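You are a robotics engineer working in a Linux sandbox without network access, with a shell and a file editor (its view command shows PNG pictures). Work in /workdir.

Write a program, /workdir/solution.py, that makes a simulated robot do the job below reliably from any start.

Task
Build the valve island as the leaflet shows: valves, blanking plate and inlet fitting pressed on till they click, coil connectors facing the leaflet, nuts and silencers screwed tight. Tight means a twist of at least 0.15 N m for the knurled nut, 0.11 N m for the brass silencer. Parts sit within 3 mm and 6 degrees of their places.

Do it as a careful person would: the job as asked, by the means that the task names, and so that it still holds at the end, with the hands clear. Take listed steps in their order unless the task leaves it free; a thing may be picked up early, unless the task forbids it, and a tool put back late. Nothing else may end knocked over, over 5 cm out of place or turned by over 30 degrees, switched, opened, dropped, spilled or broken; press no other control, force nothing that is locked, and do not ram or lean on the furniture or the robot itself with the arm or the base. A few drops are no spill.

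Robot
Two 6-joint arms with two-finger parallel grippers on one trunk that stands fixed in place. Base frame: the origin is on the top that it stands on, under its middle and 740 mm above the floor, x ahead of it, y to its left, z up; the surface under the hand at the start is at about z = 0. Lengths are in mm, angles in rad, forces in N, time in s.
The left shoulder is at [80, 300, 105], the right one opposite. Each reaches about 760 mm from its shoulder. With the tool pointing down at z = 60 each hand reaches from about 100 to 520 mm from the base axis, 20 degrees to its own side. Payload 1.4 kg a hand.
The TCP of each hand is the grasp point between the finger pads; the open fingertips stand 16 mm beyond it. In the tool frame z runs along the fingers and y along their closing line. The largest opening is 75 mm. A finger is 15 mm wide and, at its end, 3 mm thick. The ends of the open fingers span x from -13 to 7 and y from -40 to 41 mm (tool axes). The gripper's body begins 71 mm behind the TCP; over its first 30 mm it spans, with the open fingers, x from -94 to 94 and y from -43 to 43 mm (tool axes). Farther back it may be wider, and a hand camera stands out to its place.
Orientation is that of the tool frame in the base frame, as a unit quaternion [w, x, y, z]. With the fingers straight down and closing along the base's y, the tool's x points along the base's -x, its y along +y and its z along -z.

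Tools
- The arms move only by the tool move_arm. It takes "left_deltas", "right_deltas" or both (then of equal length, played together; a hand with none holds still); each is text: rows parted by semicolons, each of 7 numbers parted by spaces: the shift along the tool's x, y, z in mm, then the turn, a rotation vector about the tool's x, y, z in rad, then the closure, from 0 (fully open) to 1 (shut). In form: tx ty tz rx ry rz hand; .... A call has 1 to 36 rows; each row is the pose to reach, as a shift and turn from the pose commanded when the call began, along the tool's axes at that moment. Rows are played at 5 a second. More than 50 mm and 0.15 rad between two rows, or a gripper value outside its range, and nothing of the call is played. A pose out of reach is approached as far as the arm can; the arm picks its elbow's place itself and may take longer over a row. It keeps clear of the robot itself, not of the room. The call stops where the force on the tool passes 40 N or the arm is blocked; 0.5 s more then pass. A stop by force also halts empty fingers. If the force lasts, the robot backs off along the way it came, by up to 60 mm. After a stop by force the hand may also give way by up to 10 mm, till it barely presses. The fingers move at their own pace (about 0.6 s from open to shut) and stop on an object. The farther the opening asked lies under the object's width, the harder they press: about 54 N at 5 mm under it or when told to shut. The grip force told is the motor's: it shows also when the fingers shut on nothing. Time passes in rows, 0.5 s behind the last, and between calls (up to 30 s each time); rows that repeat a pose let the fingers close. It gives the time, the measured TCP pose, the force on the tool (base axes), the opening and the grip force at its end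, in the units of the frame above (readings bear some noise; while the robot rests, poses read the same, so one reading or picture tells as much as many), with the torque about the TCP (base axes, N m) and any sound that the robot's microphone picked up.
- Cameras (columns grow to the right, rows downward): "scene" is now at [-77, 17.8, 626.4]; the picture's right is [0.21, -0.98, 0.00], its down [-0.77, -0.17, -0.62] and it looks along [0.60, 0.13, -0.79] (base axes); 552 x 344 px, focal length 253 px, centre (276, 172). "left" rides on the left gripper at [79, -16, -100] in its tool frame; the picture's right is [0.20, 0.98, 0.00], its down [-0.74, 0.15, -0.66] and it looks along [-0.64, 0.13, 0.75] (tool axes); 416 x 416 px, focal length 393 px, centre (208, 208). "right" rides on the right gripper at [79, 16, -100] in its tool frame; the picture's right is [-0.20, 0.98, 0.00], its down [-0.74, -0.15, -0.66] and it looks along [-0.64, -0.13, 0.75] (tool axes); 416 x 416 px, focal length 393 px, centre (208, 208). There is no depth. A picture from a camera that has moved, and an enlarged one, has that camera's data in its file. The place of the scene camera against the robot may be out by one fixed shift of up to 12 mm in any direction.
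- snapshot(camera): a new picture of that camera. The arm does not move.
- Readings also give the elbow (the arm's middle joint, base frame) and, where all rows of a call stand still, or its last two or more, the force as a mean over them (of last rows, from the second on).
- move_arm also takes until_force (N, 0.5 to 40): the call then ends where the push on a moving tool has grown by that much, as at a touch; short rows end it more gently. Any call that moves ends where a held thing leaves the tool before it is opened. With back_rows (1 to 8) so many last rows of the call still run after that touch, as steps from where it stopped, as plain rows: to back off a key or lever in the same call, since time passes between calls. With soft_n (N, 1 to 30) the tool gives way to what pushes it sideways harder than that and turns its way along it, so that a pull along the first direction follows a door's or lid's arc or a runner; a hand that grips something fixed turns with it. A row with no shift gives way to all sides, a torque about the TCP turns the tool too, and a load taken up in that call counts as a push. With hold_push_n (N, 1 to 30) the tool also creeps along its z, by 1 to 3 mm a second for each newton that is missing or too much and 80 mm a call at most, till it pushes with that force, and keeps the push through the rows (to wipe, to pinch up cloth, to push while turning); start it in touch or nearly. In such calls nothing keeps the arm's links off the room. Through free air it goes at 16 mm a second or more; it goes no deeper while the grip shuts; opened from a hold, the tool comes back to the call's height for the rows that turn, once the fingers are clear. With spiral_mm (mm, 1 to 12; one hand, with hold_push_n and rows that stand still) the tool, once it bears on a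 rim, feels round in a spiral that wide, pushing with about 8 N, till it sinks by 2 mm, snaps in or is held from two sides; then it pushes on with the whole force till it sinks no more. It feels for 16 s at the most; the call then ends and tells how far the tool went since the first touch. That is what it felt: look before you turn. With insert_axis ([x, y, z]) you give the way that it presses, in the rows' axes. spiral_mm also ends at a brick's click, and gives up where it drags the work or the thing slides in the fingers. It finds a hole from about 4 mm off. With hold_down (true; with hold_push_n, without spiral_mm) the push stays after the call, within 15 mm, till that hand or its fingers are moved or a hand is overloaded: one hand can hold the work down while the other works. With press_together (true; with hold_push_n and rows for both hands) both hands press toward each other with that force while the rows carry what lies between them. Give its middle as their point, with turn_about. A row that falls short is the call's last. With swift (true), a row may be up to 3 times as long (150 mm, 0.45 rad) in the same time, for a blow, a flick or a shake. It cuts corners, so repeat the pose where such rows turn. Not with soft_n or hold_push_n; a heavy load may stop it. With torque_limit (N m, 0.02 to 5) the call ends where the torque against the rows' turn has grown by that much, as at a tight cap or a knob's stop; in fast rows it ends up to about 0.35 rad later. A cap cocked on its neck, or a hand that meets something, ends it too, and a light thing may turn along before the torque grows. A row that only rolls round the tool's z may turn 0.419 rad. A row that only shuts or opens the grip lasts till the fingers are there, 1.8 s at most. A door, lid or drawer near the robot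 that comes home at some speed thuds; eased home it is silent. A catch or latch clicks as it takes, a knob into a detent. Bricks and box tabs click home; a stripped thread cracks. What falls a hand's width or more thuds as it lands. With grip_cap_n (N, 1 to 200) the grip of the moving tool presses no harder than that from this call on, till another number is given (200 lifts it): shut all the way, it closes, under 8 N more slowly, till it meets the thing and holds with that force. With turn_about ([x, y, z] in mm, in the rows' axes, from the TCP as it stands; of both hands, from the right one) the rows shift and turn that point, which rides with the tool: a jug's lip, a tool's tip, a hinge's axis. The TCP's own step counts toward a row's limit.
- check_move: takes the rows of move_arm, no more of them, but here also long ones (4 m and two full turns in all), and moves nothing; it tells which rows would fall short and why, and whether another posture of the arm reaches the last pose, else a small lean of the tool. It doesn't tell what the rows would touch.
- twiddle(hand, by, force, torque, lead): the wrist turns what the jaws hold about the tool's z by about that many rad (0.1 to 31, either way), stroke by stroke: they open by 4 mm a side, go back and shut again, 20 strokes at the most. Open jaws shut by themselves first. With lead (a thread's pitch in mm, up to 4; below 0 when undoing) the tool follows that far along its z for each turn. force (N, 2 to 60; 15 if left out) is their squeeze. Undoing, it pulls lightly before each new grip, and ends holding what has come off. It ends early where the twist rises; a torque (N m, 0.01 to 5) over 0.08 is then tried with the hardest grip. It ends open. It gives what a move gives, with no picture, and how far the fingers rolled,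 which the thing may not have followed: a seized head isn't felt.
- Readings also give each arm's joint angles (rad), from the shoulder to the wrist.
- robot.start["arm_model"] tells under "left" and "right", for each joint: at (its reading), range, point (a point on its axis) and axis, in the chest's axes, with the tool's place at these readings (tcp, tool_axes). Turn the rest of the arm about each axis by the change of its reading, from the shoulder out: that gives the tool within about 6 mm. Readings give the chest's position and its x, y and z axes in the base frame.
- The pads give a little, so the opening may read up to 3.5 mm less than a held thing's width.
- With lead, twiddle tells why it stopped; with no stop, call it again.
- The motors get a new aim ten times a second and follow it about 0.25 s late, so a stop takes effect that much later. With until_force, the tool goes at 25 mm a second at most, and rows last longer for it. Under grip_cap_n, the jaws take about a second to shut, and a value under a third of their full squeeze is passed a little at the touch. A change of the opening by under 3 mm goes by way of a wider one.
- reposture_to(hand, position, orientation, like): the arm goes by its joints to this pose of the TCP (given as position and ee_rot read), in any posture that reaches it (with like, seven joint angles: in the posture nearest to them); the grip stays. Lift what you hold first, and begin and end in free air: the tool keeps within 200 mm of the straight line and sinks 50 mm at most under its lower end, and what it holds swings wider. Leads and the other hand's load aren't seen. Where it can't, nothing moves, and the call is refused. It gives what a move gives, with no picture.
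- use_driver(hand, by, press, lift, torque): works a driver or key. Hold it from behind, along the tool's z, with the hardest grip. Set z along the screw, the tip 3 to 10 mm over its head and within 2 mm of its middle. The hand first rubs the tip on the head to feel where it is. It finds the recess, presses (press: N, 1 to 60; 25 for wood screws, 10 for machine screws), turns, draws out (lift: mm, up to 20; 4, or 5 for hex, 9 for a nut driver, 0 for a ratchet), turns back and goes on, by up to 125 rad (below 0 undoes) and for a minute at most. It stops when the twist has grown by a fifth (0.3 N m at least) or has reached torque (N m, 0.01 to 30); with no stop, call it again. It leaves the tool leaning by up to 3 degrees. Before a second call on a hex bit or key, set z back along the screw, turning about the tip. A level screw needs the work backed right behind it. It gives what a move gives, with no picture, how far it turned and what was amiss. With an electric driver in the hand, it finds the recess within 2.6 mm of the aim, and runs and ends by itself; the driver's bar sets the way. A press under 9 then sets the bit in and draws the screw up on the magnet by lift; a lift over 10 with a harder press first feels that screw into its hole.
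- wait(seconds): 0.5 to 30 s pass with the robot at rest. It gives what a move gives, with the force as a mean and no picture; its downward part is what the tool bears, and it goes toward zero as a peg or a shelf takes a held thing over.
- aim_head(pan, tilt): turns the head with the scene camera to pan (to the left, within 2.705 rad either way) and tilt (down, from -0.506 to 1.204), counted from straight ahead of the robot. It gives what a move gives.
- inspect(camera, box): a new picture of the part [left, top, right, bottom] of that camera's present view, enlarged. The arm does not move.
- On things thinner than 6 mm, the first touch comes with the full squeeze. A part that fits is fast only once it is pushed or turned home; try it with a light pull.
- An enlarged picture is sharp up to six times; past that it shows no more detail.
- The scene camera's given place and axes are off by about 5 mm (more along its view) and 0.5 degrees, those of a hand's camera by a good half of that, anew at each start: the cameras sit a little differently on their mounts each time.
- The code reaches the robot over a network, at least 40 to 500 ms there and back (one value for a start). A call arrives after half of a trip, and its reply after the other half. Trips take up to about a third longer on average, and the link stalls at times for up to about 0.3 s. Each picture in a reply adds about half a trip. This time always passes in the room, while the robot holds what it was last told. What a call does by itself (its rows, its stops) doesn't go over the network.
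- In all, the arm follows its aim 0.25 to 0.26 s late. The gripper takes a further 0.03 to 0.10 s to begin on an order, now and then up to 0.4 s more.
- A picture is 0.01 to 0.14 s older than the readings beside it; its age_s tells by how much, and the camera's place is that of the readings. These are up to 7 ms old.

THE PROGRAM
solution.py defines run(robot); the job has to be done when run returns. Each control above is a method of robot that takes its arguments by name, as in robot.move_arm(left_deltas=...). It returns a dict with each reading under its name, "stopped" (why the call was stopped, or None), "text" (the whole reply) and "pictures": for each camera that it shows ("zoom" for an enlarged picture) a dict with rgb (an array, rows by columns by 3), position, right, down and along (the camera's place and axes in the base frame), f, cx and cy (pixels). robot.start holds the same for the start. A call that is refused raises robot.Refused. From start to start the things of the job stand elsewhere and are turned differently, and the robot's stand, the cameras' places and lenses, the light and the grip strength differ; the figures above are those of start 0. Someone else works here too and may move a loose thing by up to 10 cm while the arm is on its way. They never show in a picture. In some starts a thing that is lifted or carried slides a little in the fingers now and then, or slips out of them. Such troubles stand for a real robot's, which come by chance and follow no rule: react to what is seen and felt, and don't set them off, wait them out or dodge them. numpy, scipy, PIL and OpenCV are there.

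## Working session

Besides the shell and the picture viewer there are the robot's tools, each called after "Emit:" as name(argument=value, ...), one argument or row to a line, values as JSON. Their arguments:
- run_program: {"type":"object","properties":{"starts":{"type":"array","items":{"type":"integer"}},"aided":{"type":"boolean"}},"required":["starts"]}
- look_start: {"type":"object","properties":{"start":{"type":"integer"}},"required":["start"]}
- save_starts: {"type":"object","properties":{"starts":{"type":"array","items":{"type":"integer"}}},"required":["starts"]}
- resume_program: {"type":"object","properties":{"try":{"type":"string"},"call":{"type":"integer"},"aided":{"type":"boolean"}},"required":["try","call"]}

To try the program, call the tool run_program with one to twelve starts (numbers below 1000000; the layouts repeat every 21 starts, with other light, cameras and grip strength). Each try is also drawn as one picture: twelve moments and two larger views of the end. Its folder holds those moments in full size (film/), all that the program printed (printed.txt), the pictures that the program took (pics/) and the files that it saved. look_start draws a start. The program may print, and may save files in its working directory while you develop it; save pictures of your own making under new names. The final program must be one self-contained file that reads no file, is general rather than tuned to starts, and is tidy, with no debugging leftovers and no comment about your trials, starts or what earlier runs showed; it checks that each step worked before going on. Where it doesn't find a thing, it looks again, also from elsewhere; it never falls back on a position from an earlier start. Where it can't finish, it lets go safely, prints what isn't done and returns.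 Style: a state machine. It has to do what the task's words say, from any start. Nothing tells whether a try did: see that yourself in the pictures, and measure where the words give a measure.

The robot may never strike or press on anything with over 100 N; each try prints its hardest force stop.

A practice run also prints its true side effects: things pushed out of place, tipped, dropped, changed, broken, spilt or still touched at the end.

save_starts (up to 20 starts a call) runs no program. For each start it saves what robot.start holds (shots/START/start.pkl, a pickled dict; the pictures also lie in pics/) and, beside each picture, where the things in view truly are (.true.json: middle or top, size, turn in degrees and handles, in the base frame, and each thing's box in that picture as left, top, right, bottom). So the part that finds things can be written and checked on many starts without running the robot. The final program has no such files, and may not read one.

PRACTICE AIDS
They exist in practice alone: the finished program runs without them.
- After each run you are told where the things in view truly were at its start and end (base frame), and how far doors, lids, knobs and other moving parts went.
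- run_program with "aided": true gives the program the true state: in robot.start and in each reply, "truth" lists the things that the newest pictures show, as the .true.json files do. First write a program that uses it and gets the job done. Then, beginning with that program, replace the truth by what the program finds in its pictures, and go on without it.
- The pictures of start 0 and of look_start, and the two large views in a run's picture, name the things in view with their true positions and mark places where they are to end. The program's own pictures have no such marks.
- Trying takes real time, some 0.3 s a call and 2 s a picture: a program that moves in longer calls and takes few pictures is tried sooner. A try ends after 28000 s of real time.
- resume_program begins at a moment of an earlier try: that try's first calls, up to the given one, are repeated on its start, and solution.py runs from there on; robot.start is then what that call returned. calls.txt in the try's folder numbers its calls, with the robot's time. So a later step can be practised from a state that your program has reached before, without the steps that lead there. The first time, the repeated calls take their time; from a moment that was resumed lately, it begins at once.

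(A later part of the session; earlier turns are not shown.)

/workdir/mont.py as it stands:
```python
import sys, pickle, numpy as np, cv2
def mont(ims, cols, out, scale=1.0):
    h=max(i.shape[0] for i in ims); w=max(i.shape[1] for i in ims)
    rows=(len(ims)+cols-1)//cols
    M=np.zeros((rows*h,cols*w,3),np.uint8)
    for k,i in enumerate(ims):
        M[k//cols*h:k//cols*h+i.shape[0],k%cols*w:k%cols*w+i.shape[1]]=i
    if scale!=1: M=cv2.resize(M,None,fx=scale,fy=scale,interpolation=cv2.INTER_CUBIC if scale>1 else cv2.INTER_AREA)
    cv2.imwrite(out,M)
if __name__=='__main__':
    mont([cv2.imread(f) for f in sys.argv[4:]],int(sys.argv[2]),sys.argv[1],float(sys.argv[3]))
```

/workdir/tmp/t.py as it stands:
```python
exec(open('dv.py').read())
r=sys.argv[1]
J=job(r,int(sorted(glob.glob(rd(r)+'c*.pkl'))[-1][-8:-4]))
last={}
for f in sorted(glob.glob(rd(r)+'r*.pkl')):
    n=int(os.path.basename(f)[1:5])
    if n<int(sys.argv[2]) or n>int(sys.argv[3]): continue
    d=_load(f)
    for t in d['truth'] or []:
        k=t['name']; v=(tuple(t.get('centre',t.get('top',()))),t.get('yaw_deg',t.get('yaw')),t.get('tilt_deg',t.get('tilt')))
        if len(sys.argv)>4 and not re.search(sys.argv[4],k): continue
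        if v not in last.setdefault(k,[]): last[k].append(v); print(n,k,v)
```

```bash
cd /workdir && d=runs/039_start3; python3 mont.py tmp/m.png 4 1 $d/o0110_island.jpg $d/o0119_island.jpg $d/o0120_seated.jpg $d/o0141_load.jpg; ./raw 039_start3 112 121; cat src/d_fit.py
```

```text
#112 2 t 155.9 F (0.3 -0.1 -0.1) M (0.03 -0.01 0.02) w 15.2 54.6 (299.6 -103.3 79.5)
settled True [-0.0 -0.3 -0.2 -0.0 0.1 -0.0]
#113 5 t 157.5 F (-1.1 0.6 1.6) M (-0.12 -0.04 -0.03) w 15.2 55.4 (299.5 -103.2 72.0)
dipped 4.2 [0.1 -0.1 4.8 0.2 0.1 0.0]
== 113 t157 SEAT silencer
#114 4 t 158.9 F (-0.8 -0.4 0.3) M (-0.03 0.01 0.0) w 15.2 55.3 (299.0 -102.7 72.2)
#115 2 t 159.9 F (-0.3 0.2 -0.8) M (-0.06 0.03 -0.04) w 15.6 28.6 (298.8 -102.3 72.3)
#116 14 t 163.3 F (0.5 -3.2 -1.0) M (0.08 0.14 0.06) w 15.6 29.2 (298.9 -98.0 71.1)
first stroke 180.0 4.96
#117 3 t 164.7 F (0.7 1.0 -0.2) M (-0.02 0.01 -0.01) w 34.4 0.0 (298.4 -97.2 71.6)
#118 8 t 166.9 F (0.3 0.4 0.9) M (-0.04 -0.03 0.01) w 34.4 0.1 (299.7 -96.7 106.9)
== 118 t166 VERIFY silencer
island 0.6 609 [0.9 -2.6 0.0 -0.2 0.1 -1.0]
seated 0.33 [-0.2 -0.1 6.1 2.3 -6.6 28.9]
TROUBLE the silencer is not in its place
== 120 t166 RECOVER silencer
#121 reposture_to 1 t 168.1 F (0.4 1.2 -0.7) M (-0.02 0.02 0.01) w 34.4 0.1 (299.7 -96.7 106.7)
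# ----------------------------------------------------------------------------------------------------------
# Pictures, and fitting a shape's edges to them
# ----------------------------------------------------------------------------------------------------------

TONES = np.array([[0.33, 0.34, 0.33], [1.0, 0, -1.0], [-0.5, 1.0, -0.5]], np.float32).T


class Picture:
    """A picture, and its camera's pose in whatever frame the shapes are fitted in."""

    def __init__(self, data, camera=None):
        self.rgb, self.f = np.ascontiguousarray(data["rgb"]), float(data["f"])
        self.middle = np.array([data["cx"], data["cy"]]) - 0.5
        self.size = np.array(self.rgb.shape[1::-1])
        if camera is None:
            u, _, v = np.linalg.svd(np.array([data["right"], data["down"], data["along"]]).T)
            camera = pose(u @ v, data["position"])
        self.camera = camera
        self._tones = None

    @property
    def eye(self):
        return self.camera[:3, 3]

    @property
    def tones(self):
        """Logarithmic brightness and two colour differences, so that edges count alike in light and shade."""
        if self._tones is None:
            tones = np.log(self.rgb.astype(np.float32) + 14) @ TONES
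            self._tones = np.dstack([cv2.GaussianBlur(tones[..., 0], (0, 0), 0.7),
                                     cv2.GaussianBlur(tones[..., 1:], (0, 0), 1.1)])
        return self._tones

    def project(self, points):
        local = (np.asarray(points, float) - self.eye) @ self.camera[:3, :3]
        return self.middle + self.f * local[..., :2] / np.maximum(local[..., 2:], 1.0)

    def rays(self, pixels):
        xy = (np.asarray(pixels, float) - self.middle) / self.f
        return np.concatenate([xy, np.ones_like(xy[..., :1])], -1) @ self.camera[:3, :3].T

    def on_level(self, pixels, z):
        rays = self.rays(pixels)
        return self.eye + rays * ((z - self.eye[2]) / np.minimum(rays[..., 2:], -1e-3))

    def shows(self, pixels, margin=0):
        return ((pixels >= margin) & (pixels <= self.size - 1 - margin)).all(-1)

    def scale(self, point):
        """Pixels to the mm at a point."""
        return self.f / max((point - self.eye) @ self.camera[:3, 2], 30.0)

    def reduced(self, factor):
        rgb = cv2.resize(self.rgb, None, fx=factor, fy=factor, interpolation=cv2.INTER_AREA)
        cx, cy = (self.middle + 0.5) * factor
        return Picture({"rgb": rgb, "f": self.f * factor, "cx": cx, "cy": cy}, self.camera)


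def sample(image, pixels):
    return cv2.remap(image, np.asarray(pixels, np.float32), None, cv2.INTER_LINEAR, borderMode=cv2.BORDER_REPLICATE)


def edge_points(shape, T, picture, covers=(), spacing=5.0):
    """Points on the edges that the picture should show, and the edges' directions, in the shape's frame.

    covers: (shape, pose, margin) of the things that may be in the way.
    """
    eye = apply(inv(T), picture.eye)
    edges = shape.seen_edges(eye)
    way = edges[:, 1] - edges[:, 0]
    nearest = np.clip(np.sum((eye - edges[:, 0]) * way, 1) / np.sum(way * way, 1), 0, 1)
    sight = edges[:, 0] + nearest[:, None] * way - eye
    share = norm(np.cross(way, unit(sight))) * picture.f / norm(sight) / spacing
    ends = np.cumsum(share)
    stops = np.arange(0.5, ends[-1])
    which = np.searchsorted(ends, stops)
    points = edges[which, 1] - way[which] * ((ends[which] - stops) / share[which])[:, None]
    keep = picture.shows(picture.project(apply(T, points)), 3)
    points, which = points[keep], which[keep]
    keep = ~shape.hides(points, eye, -0.08)
    for other, place, margin in covers:
        keep &= ~other.hides(apply(inv(place) @ T, points), apply(inv(place), picture.eye), margin)
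    return points[keep] + edges[which[keep], 2], unit(way[which[keep]])


def edge_normals(picture, points, ways):
    pixels = picture.project(points)
    along = unit(picture.project(points + 0.1 * ways) - pixels)
    return pixels, np.c_[-along[:, 1], along[:, 0]]


def find_steps(picture, pixels, normals, reach):
    """The three strongest steps in tone across each edge point: their offsets in pixels and their strengths."""
    across = np.arange(-reach - 2, reach + 3)
    line = pixels[:, None] + across[None, :, None] * normals[:, None]
    side = np.c_[normals[:, 1], -normals[:, 0]][:, None]
    profile = sum(sample(picture.tones, line + k * side) for k in (-1.6, 0, 1.6)) / 3
    step = norm(profile[:, 2:] - profile[:, :-2])
    before, here, after = step[:, :-2], step[:, 1:-1], step[:, 2:]
    strength = np.where((here >= before) & (here > after), here, 0)
    place = across[2:-2] + 0.5 * (before - after) / np.minimum(before - 2 * here + after, -1e-6)
    best = np.argsort(-strength, 1)[:, :3]
    return np.take_along_axis(place, best, 1), np.take_along_axis(strength, best, 1)


class Fit:
    """A fitted pose, the share of the edge points that found an edge, their number, and the pose's spread."""

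    def __init__(self, T, support, count, spread):
        self.T, self.support, self.count, self.spread = T, support, count, spread


def fit_edges(shape, T, pictures, sigma, covers=(), reach=2.5, prior=None, rounds=5):
    """Moves the pose T till the shape's edges lie on those of the pictures.

    sigma: the spread of the prior pose (three shifts, three turns), or its 6 x 6 inverse covariance.
    reach: how far, in mm, the edges may lie from where T puts them.
    """
    prior = T if prior is None else prior
    sigma = np.asarray(sigma, float)
    stiffness = sigma if sigma.ndim == 2 else np.diag(sigma ** -2.0)
    normal_matrix, support, count = stiffness, 0.0, 0
    for turn in range(rounds):
        views = []
        for picture in pictures:
            points, ways = edge_points(shape, T, picture, covers)
            if len(points) < 4:
                continue
            world = apply(T, points)
            pixels, normals = edge_normals(picture, world, ways @ T[:3, :3].T)
            scale = picture.scale(world.mean(0))
            fine = max(0.6, 0.1 * scale)
            width = fine * max(reach * scale / 2 / fine, 1) ** (1 - turn / max(rounds - 1, 1))
            places, strengths = find_steps(picture, pixels, normals, int(2.2 * width + 2))
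            merit = np.clip((strengths - 0.02) / 0.06, 0, 1) * np.clip(strengths / 0.25, 0, 1) ** 0.5
            views.append((picture, points, pixels, normals, places, merit, width, fine))
        if not views:
            break
        for _ in range(3):
            normal_matrix, gradient = stiffness.copy(), -stiffness @ offset(T, prior)
            found = count = 0
            for picture, points, pixels, normals, places, merit, width, fine in views:
                world = apply(T, points)
                now = picture.project(world)
                misses = places - np.sum((now - pixels) * normals, 1)[:, None]
                weights = merit / (1 + (misses / width) ** 2 / 2) ** 2
                pick = weights.argmax(1)[:, None]
                miss, weight = (np.take_along_axis(a, pick, 1)[:, 0] for a in (misses, weights))
                depth = (world - picture.eye) @ picture.camera[:3, 2]
                pull = np.c_[normals * picture.f, -np.sum(normals * (now - picture.middle), 1)]
                pull = pull @ picture.camera[:3, :3].T / depth[:, None]
                J = np.c_[pull, np.cross(world - T[:3, 3], pull)]
                found += np.sum((np.abs(miss) < 2 * fine) & (weight > 0.02))
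                count += len(miss)
                weight = weight / (1.5 * width) ** 2
                normal_matrix += J.T @ (J * weight[:, None])
                gradient += J.T @ (weight * miss)
            T = nudge(T, np.linalg.solve(normal_matrix, gradient))
            support = found / count
    return Fit(T, support, count, np.linalg.inv(normal_matrix))


def slide_scores(shape, T, picture, span, grain, covers=()):
    """How well the shape's edges meet the picture's when slid by up to span mm, in steps of about grain mm.

    Gives the scores and, for each, the slide in pixels.
    """
    points, ways = edge_points(shape, T, picture, covers, spacing=7.0)
    if len(points) < 10:
        return np.zeros((1, 1)), np.zeros((1, 1, 2))
    world = apply(T, points)
    pixels, normals = edge_normals(picture, world, ways @ T[:3, :3].T)
    scale = picture.scale(world.mean(0))
    k = max(1, int(round(grain * scale)))
    n = int(span * scale / k) + 1
    tones = picture.tones[:picture.size[1] // k * k, :picture.size[0] // k * k]
    small = cv2.resize(tones, tuple(picture.size // k), interpolation=cv2.INTER_AREA)
    gx, gy = (cv2.Sobel(small, cv2.CV_32F, *d, scale=0.25) for d in ((1, 0), (0, 1)))
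    maps = []
    for a in np.arange(12) * math.pi / 12:
        across, along = norm(gx * math.cos(a) + gy * math.sin(a)), norm(gy * math.cos(a) - gx * math.sin(a))
        maps.append(np.pad(np.clip(across - 1.5 * along, 0, None) / (across + 0.15), n + 1))
    bins = np.round(np.arctan2(normals[:, 1], normals[:, 0]) * 12 / math.pi).astype(int) % 12
    scores = np.zeros((2 * n + 1, 2 * n + 1), np.float32)
    for (u, v), b in zip(((pixels + 0.5) // k).astype(int) + 1, bins):
        scores += maps[b][v:v + 2 * n + 1, u:u + 2 * n + 1]
    steps = np.arange(-n, n + 1) * k
    return scores / len(points), np.dstack(np.meshgrid(steps, steps))


def swing(T, picture, point, slide):
    """T turned about the camera, so that a point moves in the picture by slide."""
    R = align(unit(point - picture.eye), unit(picture.rays(picture.project(point) + slide)))
    return pose(R, picture.eye - R @ picture.eye) @ T


def zoom_box(whole, points, margin):
    """The part of a camera's whole view that holds the points and a margin in mm, enlarged six times at most."""
    points = np.atleast_2d(points)
    pixels = whole.project(points)
    grow = margin * whole.scale(points.mean(0))
    low, high = (pixels.min(0) - grow).clip(0, whole.size), (pixels.max(0) + grow).clip(0, whole.size)
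    half = whole.size / 2 * np.clip(((high - low) / whole.size).max(), 1 / 6, 1)
    centre = ((low + high) / 2).clip(half, whole.size - half)
    return [int(round(v)) for v in (*(centre - half), *(centre + half))]
```

View /workdir/tmp/m.png

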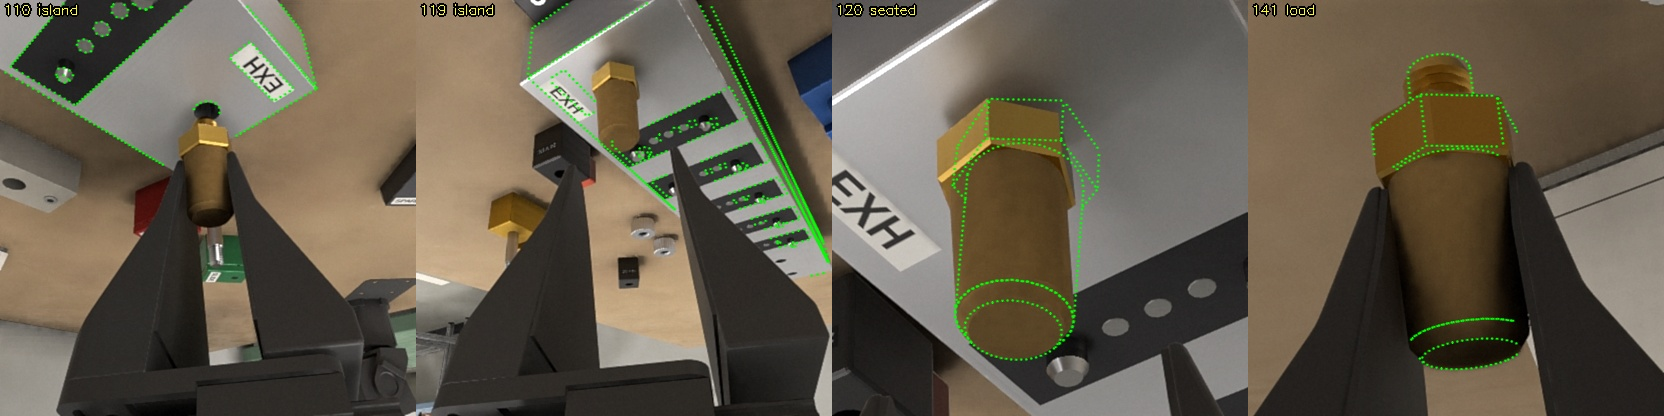

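```bash
cd /workdir && bash lg 039_start4 1060 30; bash lg 039_start9 940 50 | grep -v "every row"; d=runs/039_start4; e=runs/039_start9; python3 mont.py tmp/m.png 4 1 $d/o1090_island.jpg $d/o1091_seated.jpg $e/o0969_island.jpg $e/o0970_seated.jpg
```

```text
== 1084 t1778 SEAT nut on the coil on the yellow valve
first stroke 90.00 8.40
== 1089 t1787 VERIFY nut on the coil on the yellow valve
island 0.74 39 [1.8 0.9 1.1 -0.1 -0.0 0.1]
seated 0.42 [-0.0 0.1 6.3 1.5 0.1 -40.2]
TROUBLE the nut on the coil on the yellow valve is not in its place
== 1091 t1787 RECOVER nut on the coil on the yellow valve
== 1092 t1789 CHOOSE nut on the coil on the yellow valve
== 1092 t1789 SEARCH nut on the coil on the yellow valve
  !1093 every row is in reach
== 1099 t1794 CHOOSE nut on the coil on the yellow valve
== 1099 t1794 EXAMINE nut on the coil on the yellow valve
  !1100 every row is in reach
examine nut ((0.16 [-6.8 142.2 -0.0 0.0 0.0 41.7]))
== 1102 t1804 CHOOSE nut on the coil on the yellow valve
== 1102 t1804 EXAMINE nut on the coil on the yellow valve
  !1103 every row is in reach
examine nut ((0.11 [-86.6 54.3 0.1 -0.0 0.0 124.6]))
== 1105 t1810 CHOOSE nut on the coil on the yellow valve
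hemmed in nut [454.1 -72.6 11.3]
== 1105 t1810 EXAMINE nut on the coil on the yellow valve
  !1106 every row is in reach
examine nut ()
== 1108 t1816 SEARCH nut on the coil on the yellow valve
  !1109 every row is in reach
== 1118 t1824 CHOOSE nut on the coil on the yellow valve
== 1118 t1824 EXAMINE nut on the coil on the yellow valve
  !1119 every row is in reach
examine nut ()
== 1121 t1833 SEARCH nut on the coil on the yellow valve
== 948 t1345 INSERT nut on the coil on the red valve
sight 0.87 265 [1.7 -0.9 -0.4 -0.2 0.1 -0.2]
load 0.92 [-0.3 -0.1 0.4 0.1 -0.1 0.1] 21.60
island 0.86 268 [-1.2 1.2 0.4 0.1 -0.1 0.2]
settled True [0.2 -0.3 1.0 -0.0 -0.3 -0.1]
load 0.93 [0.0 -0.0 -0.0 0.1 0.0 0.1] 21.60
island 0.87 273 [-1.0 0.2 0.2 0.1 -0.0 -0.1]
settled True [0.1 0.2 0.5 -0.0 -0.0 0.1]
  !963 heard: pop
dipped 2.50 [0.0 0.5 7.5 0.1 -0.2 -0.0]
== 963 t1361 SEAT nut on the coil on the red valve
first stroke 172.50 8.28
== 968 t1371 VERIFY nut on the coil on the red valve
island 0.90 285 [0.7 -1.3 1.5 0.0 -0.2 0.2]
seated 0.45 [0.2 0.1 7.0 -3.6 4.2 -4.2]
TROUBLE the nut on the coil on the red valve is not in its place
== 970 t1371 RECOVER nut on the coil on the red valve
== 971 t1372 CHOOSE nut on the coil on the red valve
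== 971 t1372 VERIFY red valve
island 0.90 287 [0.8 -1.7 1.2 0.0 -0.2 0.2]
seated 0.67 [0.2 -0.0 1.0 -0.9 0.6 0.8]
== 973 t1372 PRESS red valve
  !981 heard: snap
pressed [1.7 -0.7 -2.1] True
== 983 t1389 VERIFY red valve
island 0.93 407 [0.4 -1.3 0.1 0.2 -0.3 -0.1]
seated 0.73 [-0.1 0.1 0.9 -0.6 -0.5 -0.5]
== 985 t1389 CHOOSE red valve
== 985 t1389 EXAMINE nut on the coil on the red valve
examine nut ((0.52 [0.5 -0.9 0.0 -0.0 -0.0 -0.0]))
== 989 t1395 CHOOSE nut on the coil on the red valve
== 989 t1395 FETCH nut on the coil on the red valve
fetch right nut tilt -40.06 width 22 40 9.00 True
locate 0.86 [-3.2 0.9 2.7 0.1 -1.3 0.0]
at grip [-0.1 0.2 -0.1 0.0 0.1 0.0]
load 0.88 [-0.8 -0.0 -1.3 0.7 -0.2 -1.3] 21.60
== 1002 t1412 INSERT nut on the coil on the red valve
  !1005 heard: pop
sight 0.62 29 [-1.5 -9.4 3.9 5.5 -3.9 9.3]
load 0.96 [0.6 0.0 -0.7 -0.1 0.4 0.1] 21.60
island 0.68 40 [-0.4 0.4 -1.2 0.1 0.1 -0.0]
settled False [3.5 2.2 10.2 0.8 -1.1 0.3]
load 0.96 [-0.8 -0.0 1.0 -0.3 0.0 0.2] 21.60
island 0.70 30 [-0.1 -0.4 -0.9 0.0 0.0 0.0]
settled False [5.4 4.7 11.1 1.3 -1.7 0.9]
```

View /workdir/tmp/m.png

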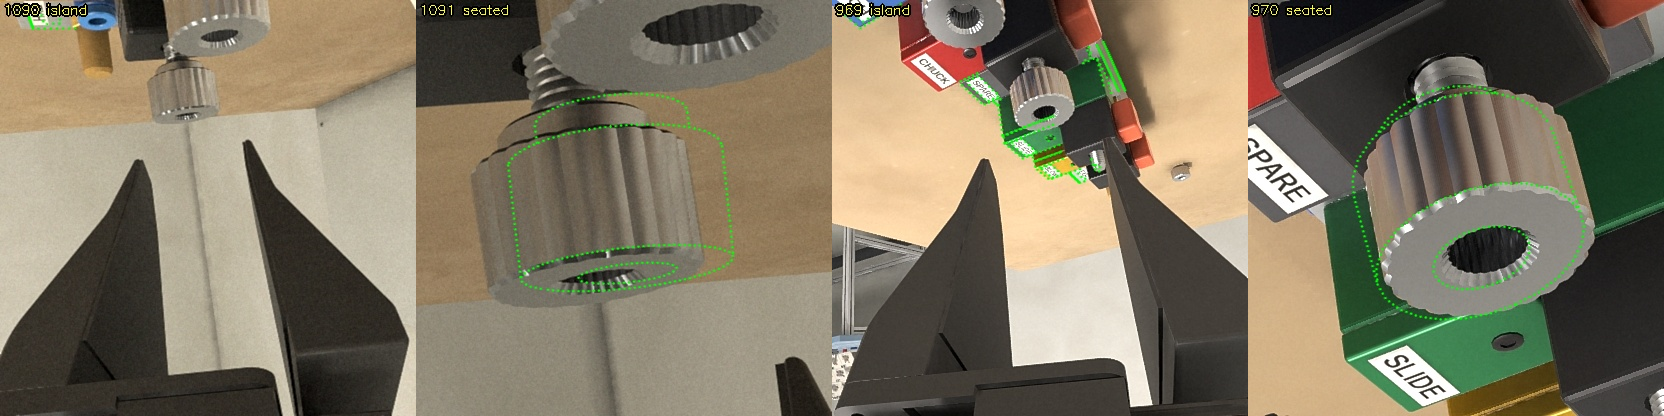

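```bash
cd /workdir && bash lg 039_start13 905 150 | grep -v "every row" | awk '/^stroke /{printf "%s ", $2; s=1; next} s{print ""; s=0} 1' | head -60; ./py tmp/t.py 039_start13 900 1130 'nut|red' | head -30
```

```text
== 921 t1421 SEAT nut on the coil on the red valve
  !922 heard: pop
first stroke 187.50 7.73
== 926 t1431 VERIFY nut on the coil on the red valve
island 0.92 316 [1.2 0.6 0.7 0.5 -0.1 0.1]
seated 0.57 [0.4 0.3 7.7 -3.9 5.0 13.9]
== 928 t1431 SCREW nut on the coil on the red valve
strokes 210.00 0.00
0.06 0.02 0.01 0.07 0.04 0.03 0.01 0.04 0.04 0.36 0.14 0.14 0.14 0.12 0.11 0.08 0.24 0.11 0.09 0.16 0.11 
TROUBLE the nut on the coil on the red valve does not get tight
== 1002 t1615 RECOVER nut on the coil on the red valve
== 1004 t1617 CHOOSE nut on the coil on the red valve
== 1004 t1617 VERIFY red valve
island 0.91 128 [-0.7 -0.8 0.3 0.1 -0.0 -0.1]
seated 0.76 [-0.1 -0.1 0.7 -0.9 1.9 -0.3]
== 1006 t1617 PRESS red valve
  !1012 heard: snap
pressed [-1.7 -0.9 -0.9] True
== 1014 t1635 VERIFY red valve
island 0.82 388 [1.2 -0.3 0.1 0.2 -0.3 0.0]
seated 0.79 [0.3 -0.1 -0.7 0.1 0.1 -0.2]
== 1016 t1635 CHOOSE red valve
== 1016 t1635 VERIFY nut on the coil on the red valve
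sight 0.90 341 [-0.2 -1.0 0.8 -0.0 0.4 -0.0]
island 0.88 346 [0.9 1.1 -0.5 0.0 -0.2 0.1]
seated 0.87 [-0.1 -0.2 0.8 1.3 -0.3 7.1]
== 1022 t1642 SCREW nut on the coil on the red valve
strokes 210.00 0.00
  !1030 heard: pop
0.13 0.14 
  !1035 heard: snap
  !1036 heard: pop
0.10 
  !1038 heard: snap
  !1039 heard: pop
0.24 
  !1041 heard: snap
  !1042 heard: pop
0.08 
  !1044 heard: snap
  !1045 heard: pop
0.18 
  !1047 heard: snap
  !1048 heard: pop
0.13 
  !1050 heard: snap
  !1051 heard: pop
0.12 
  !1053 heard: snap
0.09 
  !1056 heard: pop
0.28 
  !1059 heard: snap
  !1060 heard: pop
0.12 0.10 
  !1065 heard: snap
  !1066 heard: pop
0.24 
  !1068 heard: snap
  !1069 heard: pop
901 knurled nut ((261.0, 59.0, 8.0), -132.0, 0)
901 red valve ((298.0, -170.0, 73.0), -45.0, 0)
901 knurled nut ((650.0, -505.0, 8.0), 58.0, 0)
901 knurled nut ((310.0, -155.0, 124.0), -38.0, 3)
901 knurled nut ((279.0, -125.0, 104.0), 111.0, 0)
903 knurled nut ((310.0, -156.0, 124.0), -38.0, 3)
914 knurled nut ((311.0, -157.0, 121.0), -38.0, 4)
927 red valve ((299.0, -170.0, 74.0), -46.0, 2)
927 knurled nut ((313.0, -155.0, 111.0), 144.0, 2)
1005 red valve ((299.0, -170.0, 74.0), -45.0, 2)
1005 knurled nut ((313.0, -155.0, 105.0), -61.0, 2)
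1015 red valve ((298.0, -170.0, 73.0), -46.0, 0)
1015 knurled nut ((311.0, -157.0, 104.0), -61.0, 0)
1094 knurled nut ((311.0, -157.0, 104.0), -66.0, 0)
1106 knurled nut ((311.0, -157.0, 104.0), -65.0, 0)
```

```bash
cd /workdir && bash lg 039_start10 420 45 | grep -v "every row"; ./raw 039_start10 448 462 150
```

```text
== 420 t681 CHOOSE yellow valve
== 420 t681 EXAMINE red valve
examine green ((0.86 [-1.8 1.9 0.3 0.2 -0.1 -0.2]))
== 423 t686 CHOOSE red valve
== 423 t686 FETCH green valve
fetch right green tilt 0.09 width 26.00 44.00 8.64 True
locate 0.81 [-0.5 -1.9 0.7 0.3 -0.5 -0.1]
locate 0.83 [-0.8 0.2 -0.3 -0.3 0.9 -0.3]
at grip [0.1 -0.2 -0.9 -0.3 0.2 0.2]
load 0.82 [0.4 -0.3 -0.2 -0.9 0.1 -0.6] 25.70
== 436 t708 INSERT green valve
sight 0.85 587 [-0.6 0.6 0.2 -0.0 -0.1 0.1]
load 0.78 [0.6 0.1 -0.3 -0.1 0.4 0.1] 25.70
island 0.84 592 [0.4 -0.6 -0.2 0.1 0.1 -0.0]
settled True [0.3 0.1 -0.1 -0.7 -0.0 0.2]
load 0.83 [0.0 0.0 -0.0 -0.0 -0.0 -0.0] 25.70
island 0.85 569 [0.4 0.4 -0.4 -0.0 -0.0 0.1]
settled True [0.0 0.4 1.4 -0.7 0.1 0.2]
dipped 0.96 [-0.8 0.4 6.4 -0.7 -0.1 0.3]
dipped 0.87
  !463 heard: snap | stopped in row 4 (right hand): the force on the tool passed its limit at 40 N (the readings are from after the stop); the commanded pose is now the m
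TROUBLE the right arm was stopped: stopped in row 4 (right hand): the force on the tool passed its limit at 40 N (the readings are from after the stop); the commanded pos
== 463 t747 RECOVER green valve
  !465 heard: pop
== 465 t750 INSERT green valve
sight 0.67 577 [-1.6 -1.4 -0.2 1.0 -1.0 0.0]
load 0.82 [-0.0 -0.0 -0.0 0.0 -0.1 0.1] 25.70
island 0.86 590 [0.3 0.2 -0.3 0.0 -0.0 -0.0]
settled True [0.1 0.2 -0.7 -0.4 -0.0 0.3]
load 0.87 [0.1 0.2 -0.1 -0.4 0.0 -0.0] 25.70
island 0.84 567 [0.5 1.0 -0.1 0.1 -0.1 0.1]
settled True [0.1 -0.3 0.5 0.2 0.2 0.1]
dipped 1.49 [-1.0 -1.0 5.8 0.1 0.4 0.2]
dipped 1.39
  !493 heard: snap
forced 6.68 True
== 494 t787 SEAT green valve
== 496 t792 VERIFY green valve
island 0.89 564 [-0.4 0.7 -0.4 -0.1 -0.0 0.1]
seated 0.80 [0.1 -0.0 0.2 0.2 0.5 0.3]
== 498 t792 CHOOSE green valve
#448 2 t 727.8 F (-0.2 -0.1 -1.8) M (0.01 0.02 -0.05) w 25.7 53.9 (385.3 -210.7 79.8)
settled True [0.3 0.1 -0.1 -0.7 -0.0 0.2]
load 0.83 [0.0 0.0 -0.0 -0.0 -0.0 -0.0] 25.7
island 0.85 569 [0.4 0.4 -0.4 -0.0 -0.0 0.1]
#451 2 t 730.2 F (1.2 0.6 0.3) M (-0.01 0.01 0.01) w 25.7 54.3 (387.1 -209.2 79.7)
#452 2 t 731.4 F (-0.6 -0.2 -0.9) M (-0.06 0.05 0.0) w 25.7 54.0 (385.6 -209.1 79.3)
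#453 2 t 732.7 F (-0.7 0.2 -0.7) M (-0.02 0.03 0.02) w 25.7 53.5 (385.6 -209.2 79.5)
#454 2 t 733.9 F (1.0 0.2 -0.8) M (0.0 0.02 0.03) w 25.7 54.5 (385.4 -208.8 79.5)
#455 2 t 735.1 F (-1.0 0.2 -0.6) M (0.01 0.02 -0.02) w 25.7 53.7 (384.8 -209.0 79.3)
#456 2 t 736.4 F (-0.3 -0.1 -1.1) M (0.01 0.04 0.01) w 25.7 54.0 (384.9 -209.1 79.5)
#457 2 t 737.6 F (-0.3 -0.6 -1.0) M (-0.01 0.01 0.0) w 25.7 53.7 (384.9 -209.4 79.5)
settled True [0.0 0.4 1.4 -0.7 0.1 0.2]
#458 6 t 739.8 F (-1.5 -1.3 0.5) M (-0.01 0.0 -0.02) w 25.7 53.8 (383.9 -209.7 73.9)
dipped 0.96 [-0.8 0.4 6.4 -0.7 -0.1 0.3]
#459 3 t 741.2 F (-0.6 -0.7 1.6) M (0.06 -0.04 0.0) w 25.7 54.2 (383.9 -209.5 74.0)
dipped 0.87
#460 4 t 742.8 F (1.4 0.1 1.9) M (0.01 -0.01 -0.02) w 25.7 54.0 (383.8 -209.2 74.0)
#461 4 t 744.5 F (0.5 -1.9 6.7) M (0.05 -0.08 -0.03) w 25.7 54.6 (383.5 -209.1 71.8)
#462 4 t 746.1 F (1.0 0.2 14.0) M (0.21 -0.23 -0.07) w 25.7 54.0 (383.6 -208.7 70.8)
```

```bash
cd /workdir && for s in 0 4 8 9 10 13; do awk '/^== .* SCREW/{if(l)print l; l=FILENAME; sub(".*start","",l); sub("/.*","",l); l=l" "$2" "$5" "$(NF-1)":"} /^strokes/{l=l" ["$2+0" "$3+0"]"} /^stroke /{l=l" "int($2*100)} /heard: pop/{l=l" P"} /heard: snap/{if(on)l=l" S"} /^== /{on=($4=="SCREW"); if(!on&&l){print l; l=""}} END{if(l)print l}' runs/039_start$s/log.txt | grep ":" | cut -c1-170; done; ./raw 039_start13 960 975
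```

```text
0 206 silencer SCREW: [142.5 15] 2 0 3 6 11 7 7 19 25
0 292 silencer SCREW: [210 0] 6 0 3 2 23 21
0 923 nut blue: [127.5 22] 6 1 4 4 6 8 8 2 0 4 5 7 2 4 S 0 6 11 P 32
0 1052 nut red: [150 22] 5 3 2 6 5 3 2 4 3 2 S 0 P 5 S 6 P 24 27
0 1167 nut green: [210 8] 6 4 0 1 4 4 6 6 7 24 13 20
0 1264 nut yellow: [210 0] 5 6 6 2 6 4 5 6 1 20 28
4 166 silencer SCREW: [210 0] 4 5 8 3 18 14
4 239 silencer SCREW: [210 8] 3 2 5 6 6 19 15
4 767 nut blue: [210 0] -1 7 5 4 6 5 5 4 S 4 2 P 23 S P 15
4 867 nut red: [210 0] 0 7 6 2 2 3 3 5 S 3 P 22 S P 24
4 972 nut green: [210 8] 5 4 3 6 2 4 4 8 0 14 26
8 195 silencer SCREW: [165 15] 3 7 3 0 4 23 26
8 273 silencer SCREW: [210 0] 5 3 4 4 16 19
8 936 nut blue: [150 30] 4 10 4 5 1 3 8 7 5 5 S 1 P 6 S 2 P S P 33 19
8 1069 nut red: [150 15] 7 6 6 2 6 8 6 1 7 0 8 S P 3 S P S 7 P 24 S P 23
8 1360 nut green: [210 0] 4 4 5 5 4 5 1 5 6 16 15
8 1469 nut yellow: [210 0] 3 6 6 2 3 3 4 7 1 18 38
9 101 silencer SCREW: [210 0] 2 6 4 3 22 27
9 172 silencer SCREW: [210 0] 4 0 5 2 24 30
9 866 nut blue: [210 0] 0 8 4 4 6 1 0 5 5 41 10 26 28
9 1314 nut red: [210 0] 5 5 5 7 1 7 1 4 5 33 19
9 1445 nut green: [210 0] 5 4 4 1 2 5 6 5 5 11 38
10 103 silencer SCREW: [210 0] 3 4 5 3 15 25
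10 183 silencer SCREW: [210 8] 2 7 3 2 24 19
10 834 nut blue: [210 0] 2 3 4 1 6 5 4 1 0 12 34
10 934 nut red: [210 0] 6 3 2 4 6 3 7 7 6 35 15
10 1041 nut green: [210 0] 7 4 4 2 4 2 3 2 1 15 25
10 1148 nut yellow: [210 8] 2 6 3 6 4 4 1 5 6 16 28
13 98 silencer SCREW: [210 0] 0 3 3 2 21 30
13 173 silencer SCREW: [210 0] 2 4 2 4 28 19
13 810 nut blue: [210 0] 5 5 3 5 2 3 2 6 4 16 41
13 928 nut red: [210 0] 6 2 1 7 4 3 1 4 4 36 14 14 14 12 11 8 24 11 9 16 11
13 1022 nut red: [210 0] P 13 14 S P 10 S P 24 S P 8 S P 18 S P 13 S P 12 S 9 P 28 S P 12 10 S P 24 S P 8 S P 18 14 S P 8 19 S P 14 S 14 P 14
13 1113 nut red: [210 0] P 13 S P 9 25 13 12 18
13 1191 nut green: [210 0] 3 1 5 3 2 1 5 4 4 19 15
13 1289 nut yellow: [210 0] 3 5 7 2 0 3 4 4 5 24 18
#960 17 t 1536.2 F (-1.1 0.4 0.9) M (0.01 -0.01 0.04) w 21.9 31.5 (309.1 -147.0 124.9)
stroke 0.04 21.9 [-0.7 0.3 0.0 0.1 -0.3 0.7]
#961 23 t 1541.5 F (-1.3 -0.3 -0.8) M (0.0 -0.02 -0.06) w 35.1 0.1 (304.7 -148.9 121.4)
#962 2 t 1542.6 F (0.4 -0.5 1.2) M (-0.04 0.0 0.0) w 22.1 24.5 (304.8 -148.2 121.6)
#963 6 t 1544.5 F (-1.3 -0.6 0.3) M (-0.02 0.02 0.05) w 22.1 26.6 (304.2 -148.9 119.4)
#964 6 t 1546.4 F (-1.4 0.6 0.0) M (0.0 -0.02 0.06) w 22.1 26.1 (304.7 -148.7 119.6)
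#965 6 t 1548.3 F (0.2 -0.2 -0.4) M (0.02 -0.07 0.36) w 21.6 30.6 (309.2 -149.6 121.9)
stroke 0.36 21.6 [1.5 -2.1 0.9 -0.6 -0.9 55.2]
#966 17 t 1552.4 F (-0.3 0.1 -0.4) M (0.01 -0.02 -0.05) w 34.6 0.1 (305.8 -148.9 121.2)
#967 2 t 1553.5 F (-0.4 -0.3 0.1) M (0.0 0.01 0.01) w 21.9 25.6 (306.0 -149.0 121.3)
#968 5 t 1555.7 F (-0.4 -0.4 0.5) M (0.01 -0.01 0.14) w 21.3 30.5 (305.2 -147.4 119.8)
stroke 0.14 21.3 [-0.7 0.4 1.1 0.7 0.2 -178.7]
#969 7 t 1557.8 F (-0.2 0.1 -0.3) M (0.0 -0.03 -0.03) w 35.4 0.1 (304.6 -149.4 120.8)
#970 2 t 1559.0 F (0.3 0.2 -0.5) M (0.02 0.0 -0.03) w 35.4 0.1 (306.6 -147.4 121.1)
#971 2 t 1560.1 F (1.1 0.2 1.7) M (0.0 0.04 -0.01) w 21.9 26.5 (306.8 -147.4 121.2)
#972 5 t 1562.3 F (-0.3 -0.9 0.9) M (-0.05 -0.02 0.14) w 21.3 30.3 (305.0 -147.0 119.9)
stroke 0.14 21.3 [-0.9 0.9 1.1 0.7 0.4 -178.6]
#973 7 t 1564.6 F (0.8 0.0 0.2) M (-0.02 0.01 -0.05) w 35.4 0.1 (305.6 -148.7 120.2)
#974 2 t 1565.7 F (0.9 1.3 1.8) M (-0.03 -0.02 0.01) w 21.9 26.3 (305.8 -148.3 120.5)
#975 5 t 1568.0 F (1.2 0.8 -0.8) M (0.01 -0.03 0.14) w 21.3 29.9 (305.3 -147.0 119.1)
stroke 0.14 21.3 [-0.6 0.8 0.4 0.7 0.2 -178.6]
```

```bash
cd /workdir && bash lg 039_start8 1146 400 | grep -v "every row\|^load\|^island" | head -75 | awk '/^(dipped|settled)/{printf "%s; ", $0; s=1; next} s{print ""; s=0} 1' | cut -c1-900; ./py tmp/t.py 039_start8 1150 1360 'nut|green' | head -30
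```

```text
== 1162 t1743 INSERT nut on the coil on the green valve
sight 0.80 265 [-1.2 -3.1 -1.0 0.1 -0.1 -0.3]
settled True [0.1 0.2 1.4 0.2 0.0 -0.1]; settled True [-0.0 -0.3 0.7 -0.1 0.4 0.1]; dipped -0.84 [0.4 1.0 10.8 -0.3 -0.1 -0.0]; dipped -0.74; settled True [0.1 0.3 1.1 -0.4 0.3 -0.4]; dipped 0.05 [0.7 1.9 10.0 -0.6 0.2 -0.0]; dipped -0.06; settled True [0.2 -0.2 1.2 -0.6 -0.0 -0.4]; settled True [-0.0 0.3 1.5 0.2 -0.3 -0.1]; dipped -1.60 [-1.2 -0.1 11.6 -0.1 -0.9 0.0]; dipped -1.79; settled True [0.3 -0.1 1.8 -0.2 -0.1 -0.0]; dipped -1.12 [-0.5 1.5 11.1 -0.2 -0.3 0.0]; dipped -1.12; settled False [0.2 0.3 -1.2 -0.4 -0.1 -0.1]; dipped -1.13 [0.7 -0.0 11.1 -0.6 -0.7 0.0]; dipped -1.14; 
TROUBLE the nut on the coil on the green valve does not go in
== 1224 t1806 RECOVER nut on the coil on the green valve
== 1226 t1809 INSERT nut on the coil on the green valve
sight 0.81 294 [-1.1 -1.8 -0.6 0.1 -0.4 0.0]
settled True [0.1 -0.0 1.0 -0.5 0.4 0.1]; settled True [-0.1 -0.0 0.6 -0.1 0.7 0.3]; dipped -0.70 [0.2 0.8 10.7 -0.4 0.1 -0.0]; dipped -0.70; settled True [0.2 0.2 -0.2 0.1 0.5 -0.0]; dipped -0.13 [0.7 1.5 10.1 -0.1 0.1 -0.0]; dipped -0.20; settled True [0.1 -0.1 1.0 -0.5 0.2 0.1]; settled True [-0.3 0.1 1.3 -0.3 0.4 0.5]; dipped -0.18 [-1.3 -0.4 10.2 -0.4 -0.0 -0.0]; dipped -0.18; settled False [-0.4 -0.0 1.0 0.1 0.0 -0.0]; dipped 0.14 [-1.6 1.2 9.9 0.0 -0.1 0.0]; dipped 0.15; settled True [-0.0 -0.3 -0.0 -0.4 -0.4 0.1]; settled True [-0.3 0.2 1.5 -0.2 -0.2 -0.1]; dipped -0.30 [0.5 -0.3 10.3 -0.3 -0.5 -0.0]; dipped -0.40; 
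TROUBLE the nut on the coil on the green valve does not go in
== 1303 t1880 RECOVER nut on the coil on the green valve
== 1305 t1883 SET_DOWN nut on the coil on the green valve
set down [2.6 -0.1 5.1 0.2 -0.5 0.3]
== 1313 t1899 EXAMINE nut on the coil on the green valve
examine nut ((0.69 [2.1 -7.9 0.1 -0.0 -0.0 -0.6]) (0.61 [146.7 20.5 -0.2 -0.2 0.6 -0.7]))
== 1316 t1903 CHOOSE nut on the coil on the green valve
== 1316 t1903 FETCH nut on the coil on the green valve
fetch left nut tilt -39.60 width 22 40 9.00 True
locate 0.82 [-1.2 4.0 4.1 -1.7 1.0 0.8]
at grip [0.6 0.3 0.9 0.2 -0.2 -0.0]
== 1328 t1920 INSERT nut on the coil on the green valve
sight 0.80 497 [-0.0 -1.5 -0.9 -0.0 0.0 -0.5]
settled True [-0.2 -0.2 1.0 0.1 0.0 -0.1]; settled True [0.0 0.1 -0.0 0.1 -0.4 0.0]; settled True [-0.1 -0.1 0.6 -0.2 0.3 0.2]; dipped 0.95 [-0.1 -0.2 9.1 -0.1 -0.0 0.0]; 
== 1353 t1948 SEAT nut on the coil on the green valve
first stroke 120.00 9.56
== 1358 t1956 VERIFY nut on the coil on the green valve
seated 0.79 [0.2 0.1 7.5 -2.1 1.2 10.2]
== 1360 t1956 SCREW nut on the coil on the green valve
strokes 210.00 0.00
stroke 0.04 21.60 [-0.5 1.1 1.7 0.3 -0.4 1.2]
stroke 0.04 21.60 [-0.2 0.8 0.7 0.2 -0.2 1.1]
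stroke 0.05 21.60 [0.7 1.2 -0.1 0.4 0.1 0.9]
stroke 0.05 21.60 [-0.1 1.2 -0.9 0.2 0.0 1.1]
stroke 0.04 21.60 [-0.3 0.5 -0.4 0.4 -0.0 0.8]
stroke 0.05 21.60 [0.1 1.3 -0.5 0.4 -0.0 1.1]
stroke 0.01 21.80 [-0.3 0.8 -0.5 0.2 0.0 0.9]
stroke 0.05 21.80 [-0.6 0.8 0.4 0.3 -0.3 1.2]
stroke 0.06 21.80 [-0.3 0.7 -0.2 0.3 -0.1 1.1]
stroke 0.16 21.30 [-1.1 -0.5 0.1 -0.5 0.2 1.7]
stroke 0.15 21.60 [-3.1 -3.0 0.5 -1.4 -0.8 -178.3]
1162 knurled nut ((380.0, -105.0, 8.0), -70.0, 0)
1162 knurled nut ((232.0, -126.0, 31.0), 68.0, 0)
1166 knurled nut ((512.0, 287.0, 104.0), -150.0, 0)
1166 green valve ((401.0, 203.0, 73.0), -135.0, 0)
1166 knurled nut ((412.0, 188.0, 121.0), -127.0, 0)
1171 knurled nut ((417.0, 193.0, 119.0), -127.0, 1)
1178 knurled nut ((417.0, 193.0, 120.0), -127.0, 2)
1191 knurled nut ((418.0, 195.0, 121.0), -127.0, 2)
1194 knurled nut ((417.0, 194.0, 119.0), -127.0, 2)
1194 knurled nut ((479.0, 254.0, 104.0), 12.0, 0)
1201 knurled nut ((417.0, 194.0, 120.0), -127.0, 2)
1208 knurled nut ((417.0, 195.0, 118.0), -127.0, 2)
1230 knurled nut ((416.0, 193.0, 123.0), -126.0, 2)
1237 knurled nut ((417.0, 193.0, 118.0), -126.0, 1)
1248 knurled nut ((417.0, 194.0, 118.0), -126.0, 1)
1253 knurled nut ((418.0, 194.0, 119.0), -126.0, 1)
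1254 knurled nut ((418.0, 195.0, 119.0), -126.0, 1)
1264 knurled nut ((416.0, 191.0, 119.0), -125.0, 1)
1273 knurled nut ((415.0, 192.0, 119.0), -125.0, 1)
1290 knurled nut ((414.0, 193.0, 120.0), -125.0, 1)
1298 knurled nut ((417.0, 191.0, 118.0), -124.0, 2)
1309 knurled nut ((234.0, -128.0, 16.0), 70.0, 1)
1316 knurled nut ((238.0, -133.0, 8.0), 70.0, 0)
1328 knurled nut ((239.0, -135.0, 33.0), 72.0, 1)
1332 knurled nut ((412.0, 185.0, 126.0), -153.0, 1)
1337 knurled nut ((414.0, 190.0, 119.0), -153.0, 2)
1348 knurled nut ((416.0, 189.0, 116.0), -153.0, 3)
1359 green valve ((401.0, 203.0, 74.0), -136.0, 1)
1359 knurled nut ((415.0, 190.0, 112.0), 98.0, 1)
```

```bash
cd /workdir && d=runs/039_start8; ls $d/o11[67]* $d/o133* | tr '\n' ' '; bash lg 039_start8 1146 24 | grep -v "every row"; python3 mont.py tmp/m.png 4 1 $d/o1166_sight.jpg $d/o1171_load.jpg $d/o1172_island.jpg $d/o1338_island.jpg
```

```text
runs/039_start8/o1162_load.jpg runs/039_start8/o1166_sight.jpg runs/039_start8/o1167_load.jpg runs/039_start8/o1168_island.jpg runs/039_start8/o1171_load.jpg runs/039_start8/o1172_island.jpg runs/039_start8/o1178_load.jpg runs/039_start8/o1179_island.jpg runs/039_start8/o1332_sight.jpg runs/039_start8/o1333_load.jpg runs/039_start8/o1334_island.jpg runs/039_start8/o1337_load.jpg runs/039_start8/o1338_island.jpg == 1162 t1743 INSERT nut on the coil on the green valve
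sight 0.80 265 [-1.2 -3.1 -1.0 0.1 -0.1 -0.3]
load 0.67 [0.3 0.1 -0.4 0.0 -0.1 0.0] 21.60
island 0.81 269 [1.1 2.7 0.8 -0.1 0.1 0.2]
settled True [0.1 0.2 1.4 0.2 0.0 -0.1]
load 0.67 [-0.0 0.2 0.1 0.0 0.1 -0.0] 21.60
island 0.79 270 [1.0 2.2 1.0 0.0 -0.1 0.0]
settled True [-0.0 -0.3 0.7 -0.1 0.4 0.1]
dipped -0.84 [0.4 1.0 10.8 -0.3 -0.1 -0.0]
dipped -0.74
load 0.79 [0.9 -0.1 -1.0 -0.0 0.0 -0.0] 21.60
island 0.76 297 [1.1 2.6 1.8 0.0 -0.1 0.1]
settled True [0.1 0.3 1.1 -0.4 0.3 -0.4]
dipped 0.05 [0.7 1.9 10.0 -0.6 0.2 -0.0]
dipped -0.06
load 0.79 [-0.1 -0.6 -0.5 -0.1 -1.7 0.2] 21.60
island 0.75 285 [1.1 3.0 1.5 0.1 -0.0 0.1]
settled True [0.2 -0.2 1.2 -0.6 -0.0 -0.4]
load 0.74 [0.2 -0.1 -0.5 0.0 -0.6 0.0] 21.60
island 0.82 261 [0.6 2.0 0.7 -0.1 0.2 0.1]
settled True [-0.0 0.3 1.5 0.2 -0.3 -0.1]
dipped -1.60 [-1.2 -0.1 11.6 -0.1 -0.9 0.0]
dipped -1.79
```

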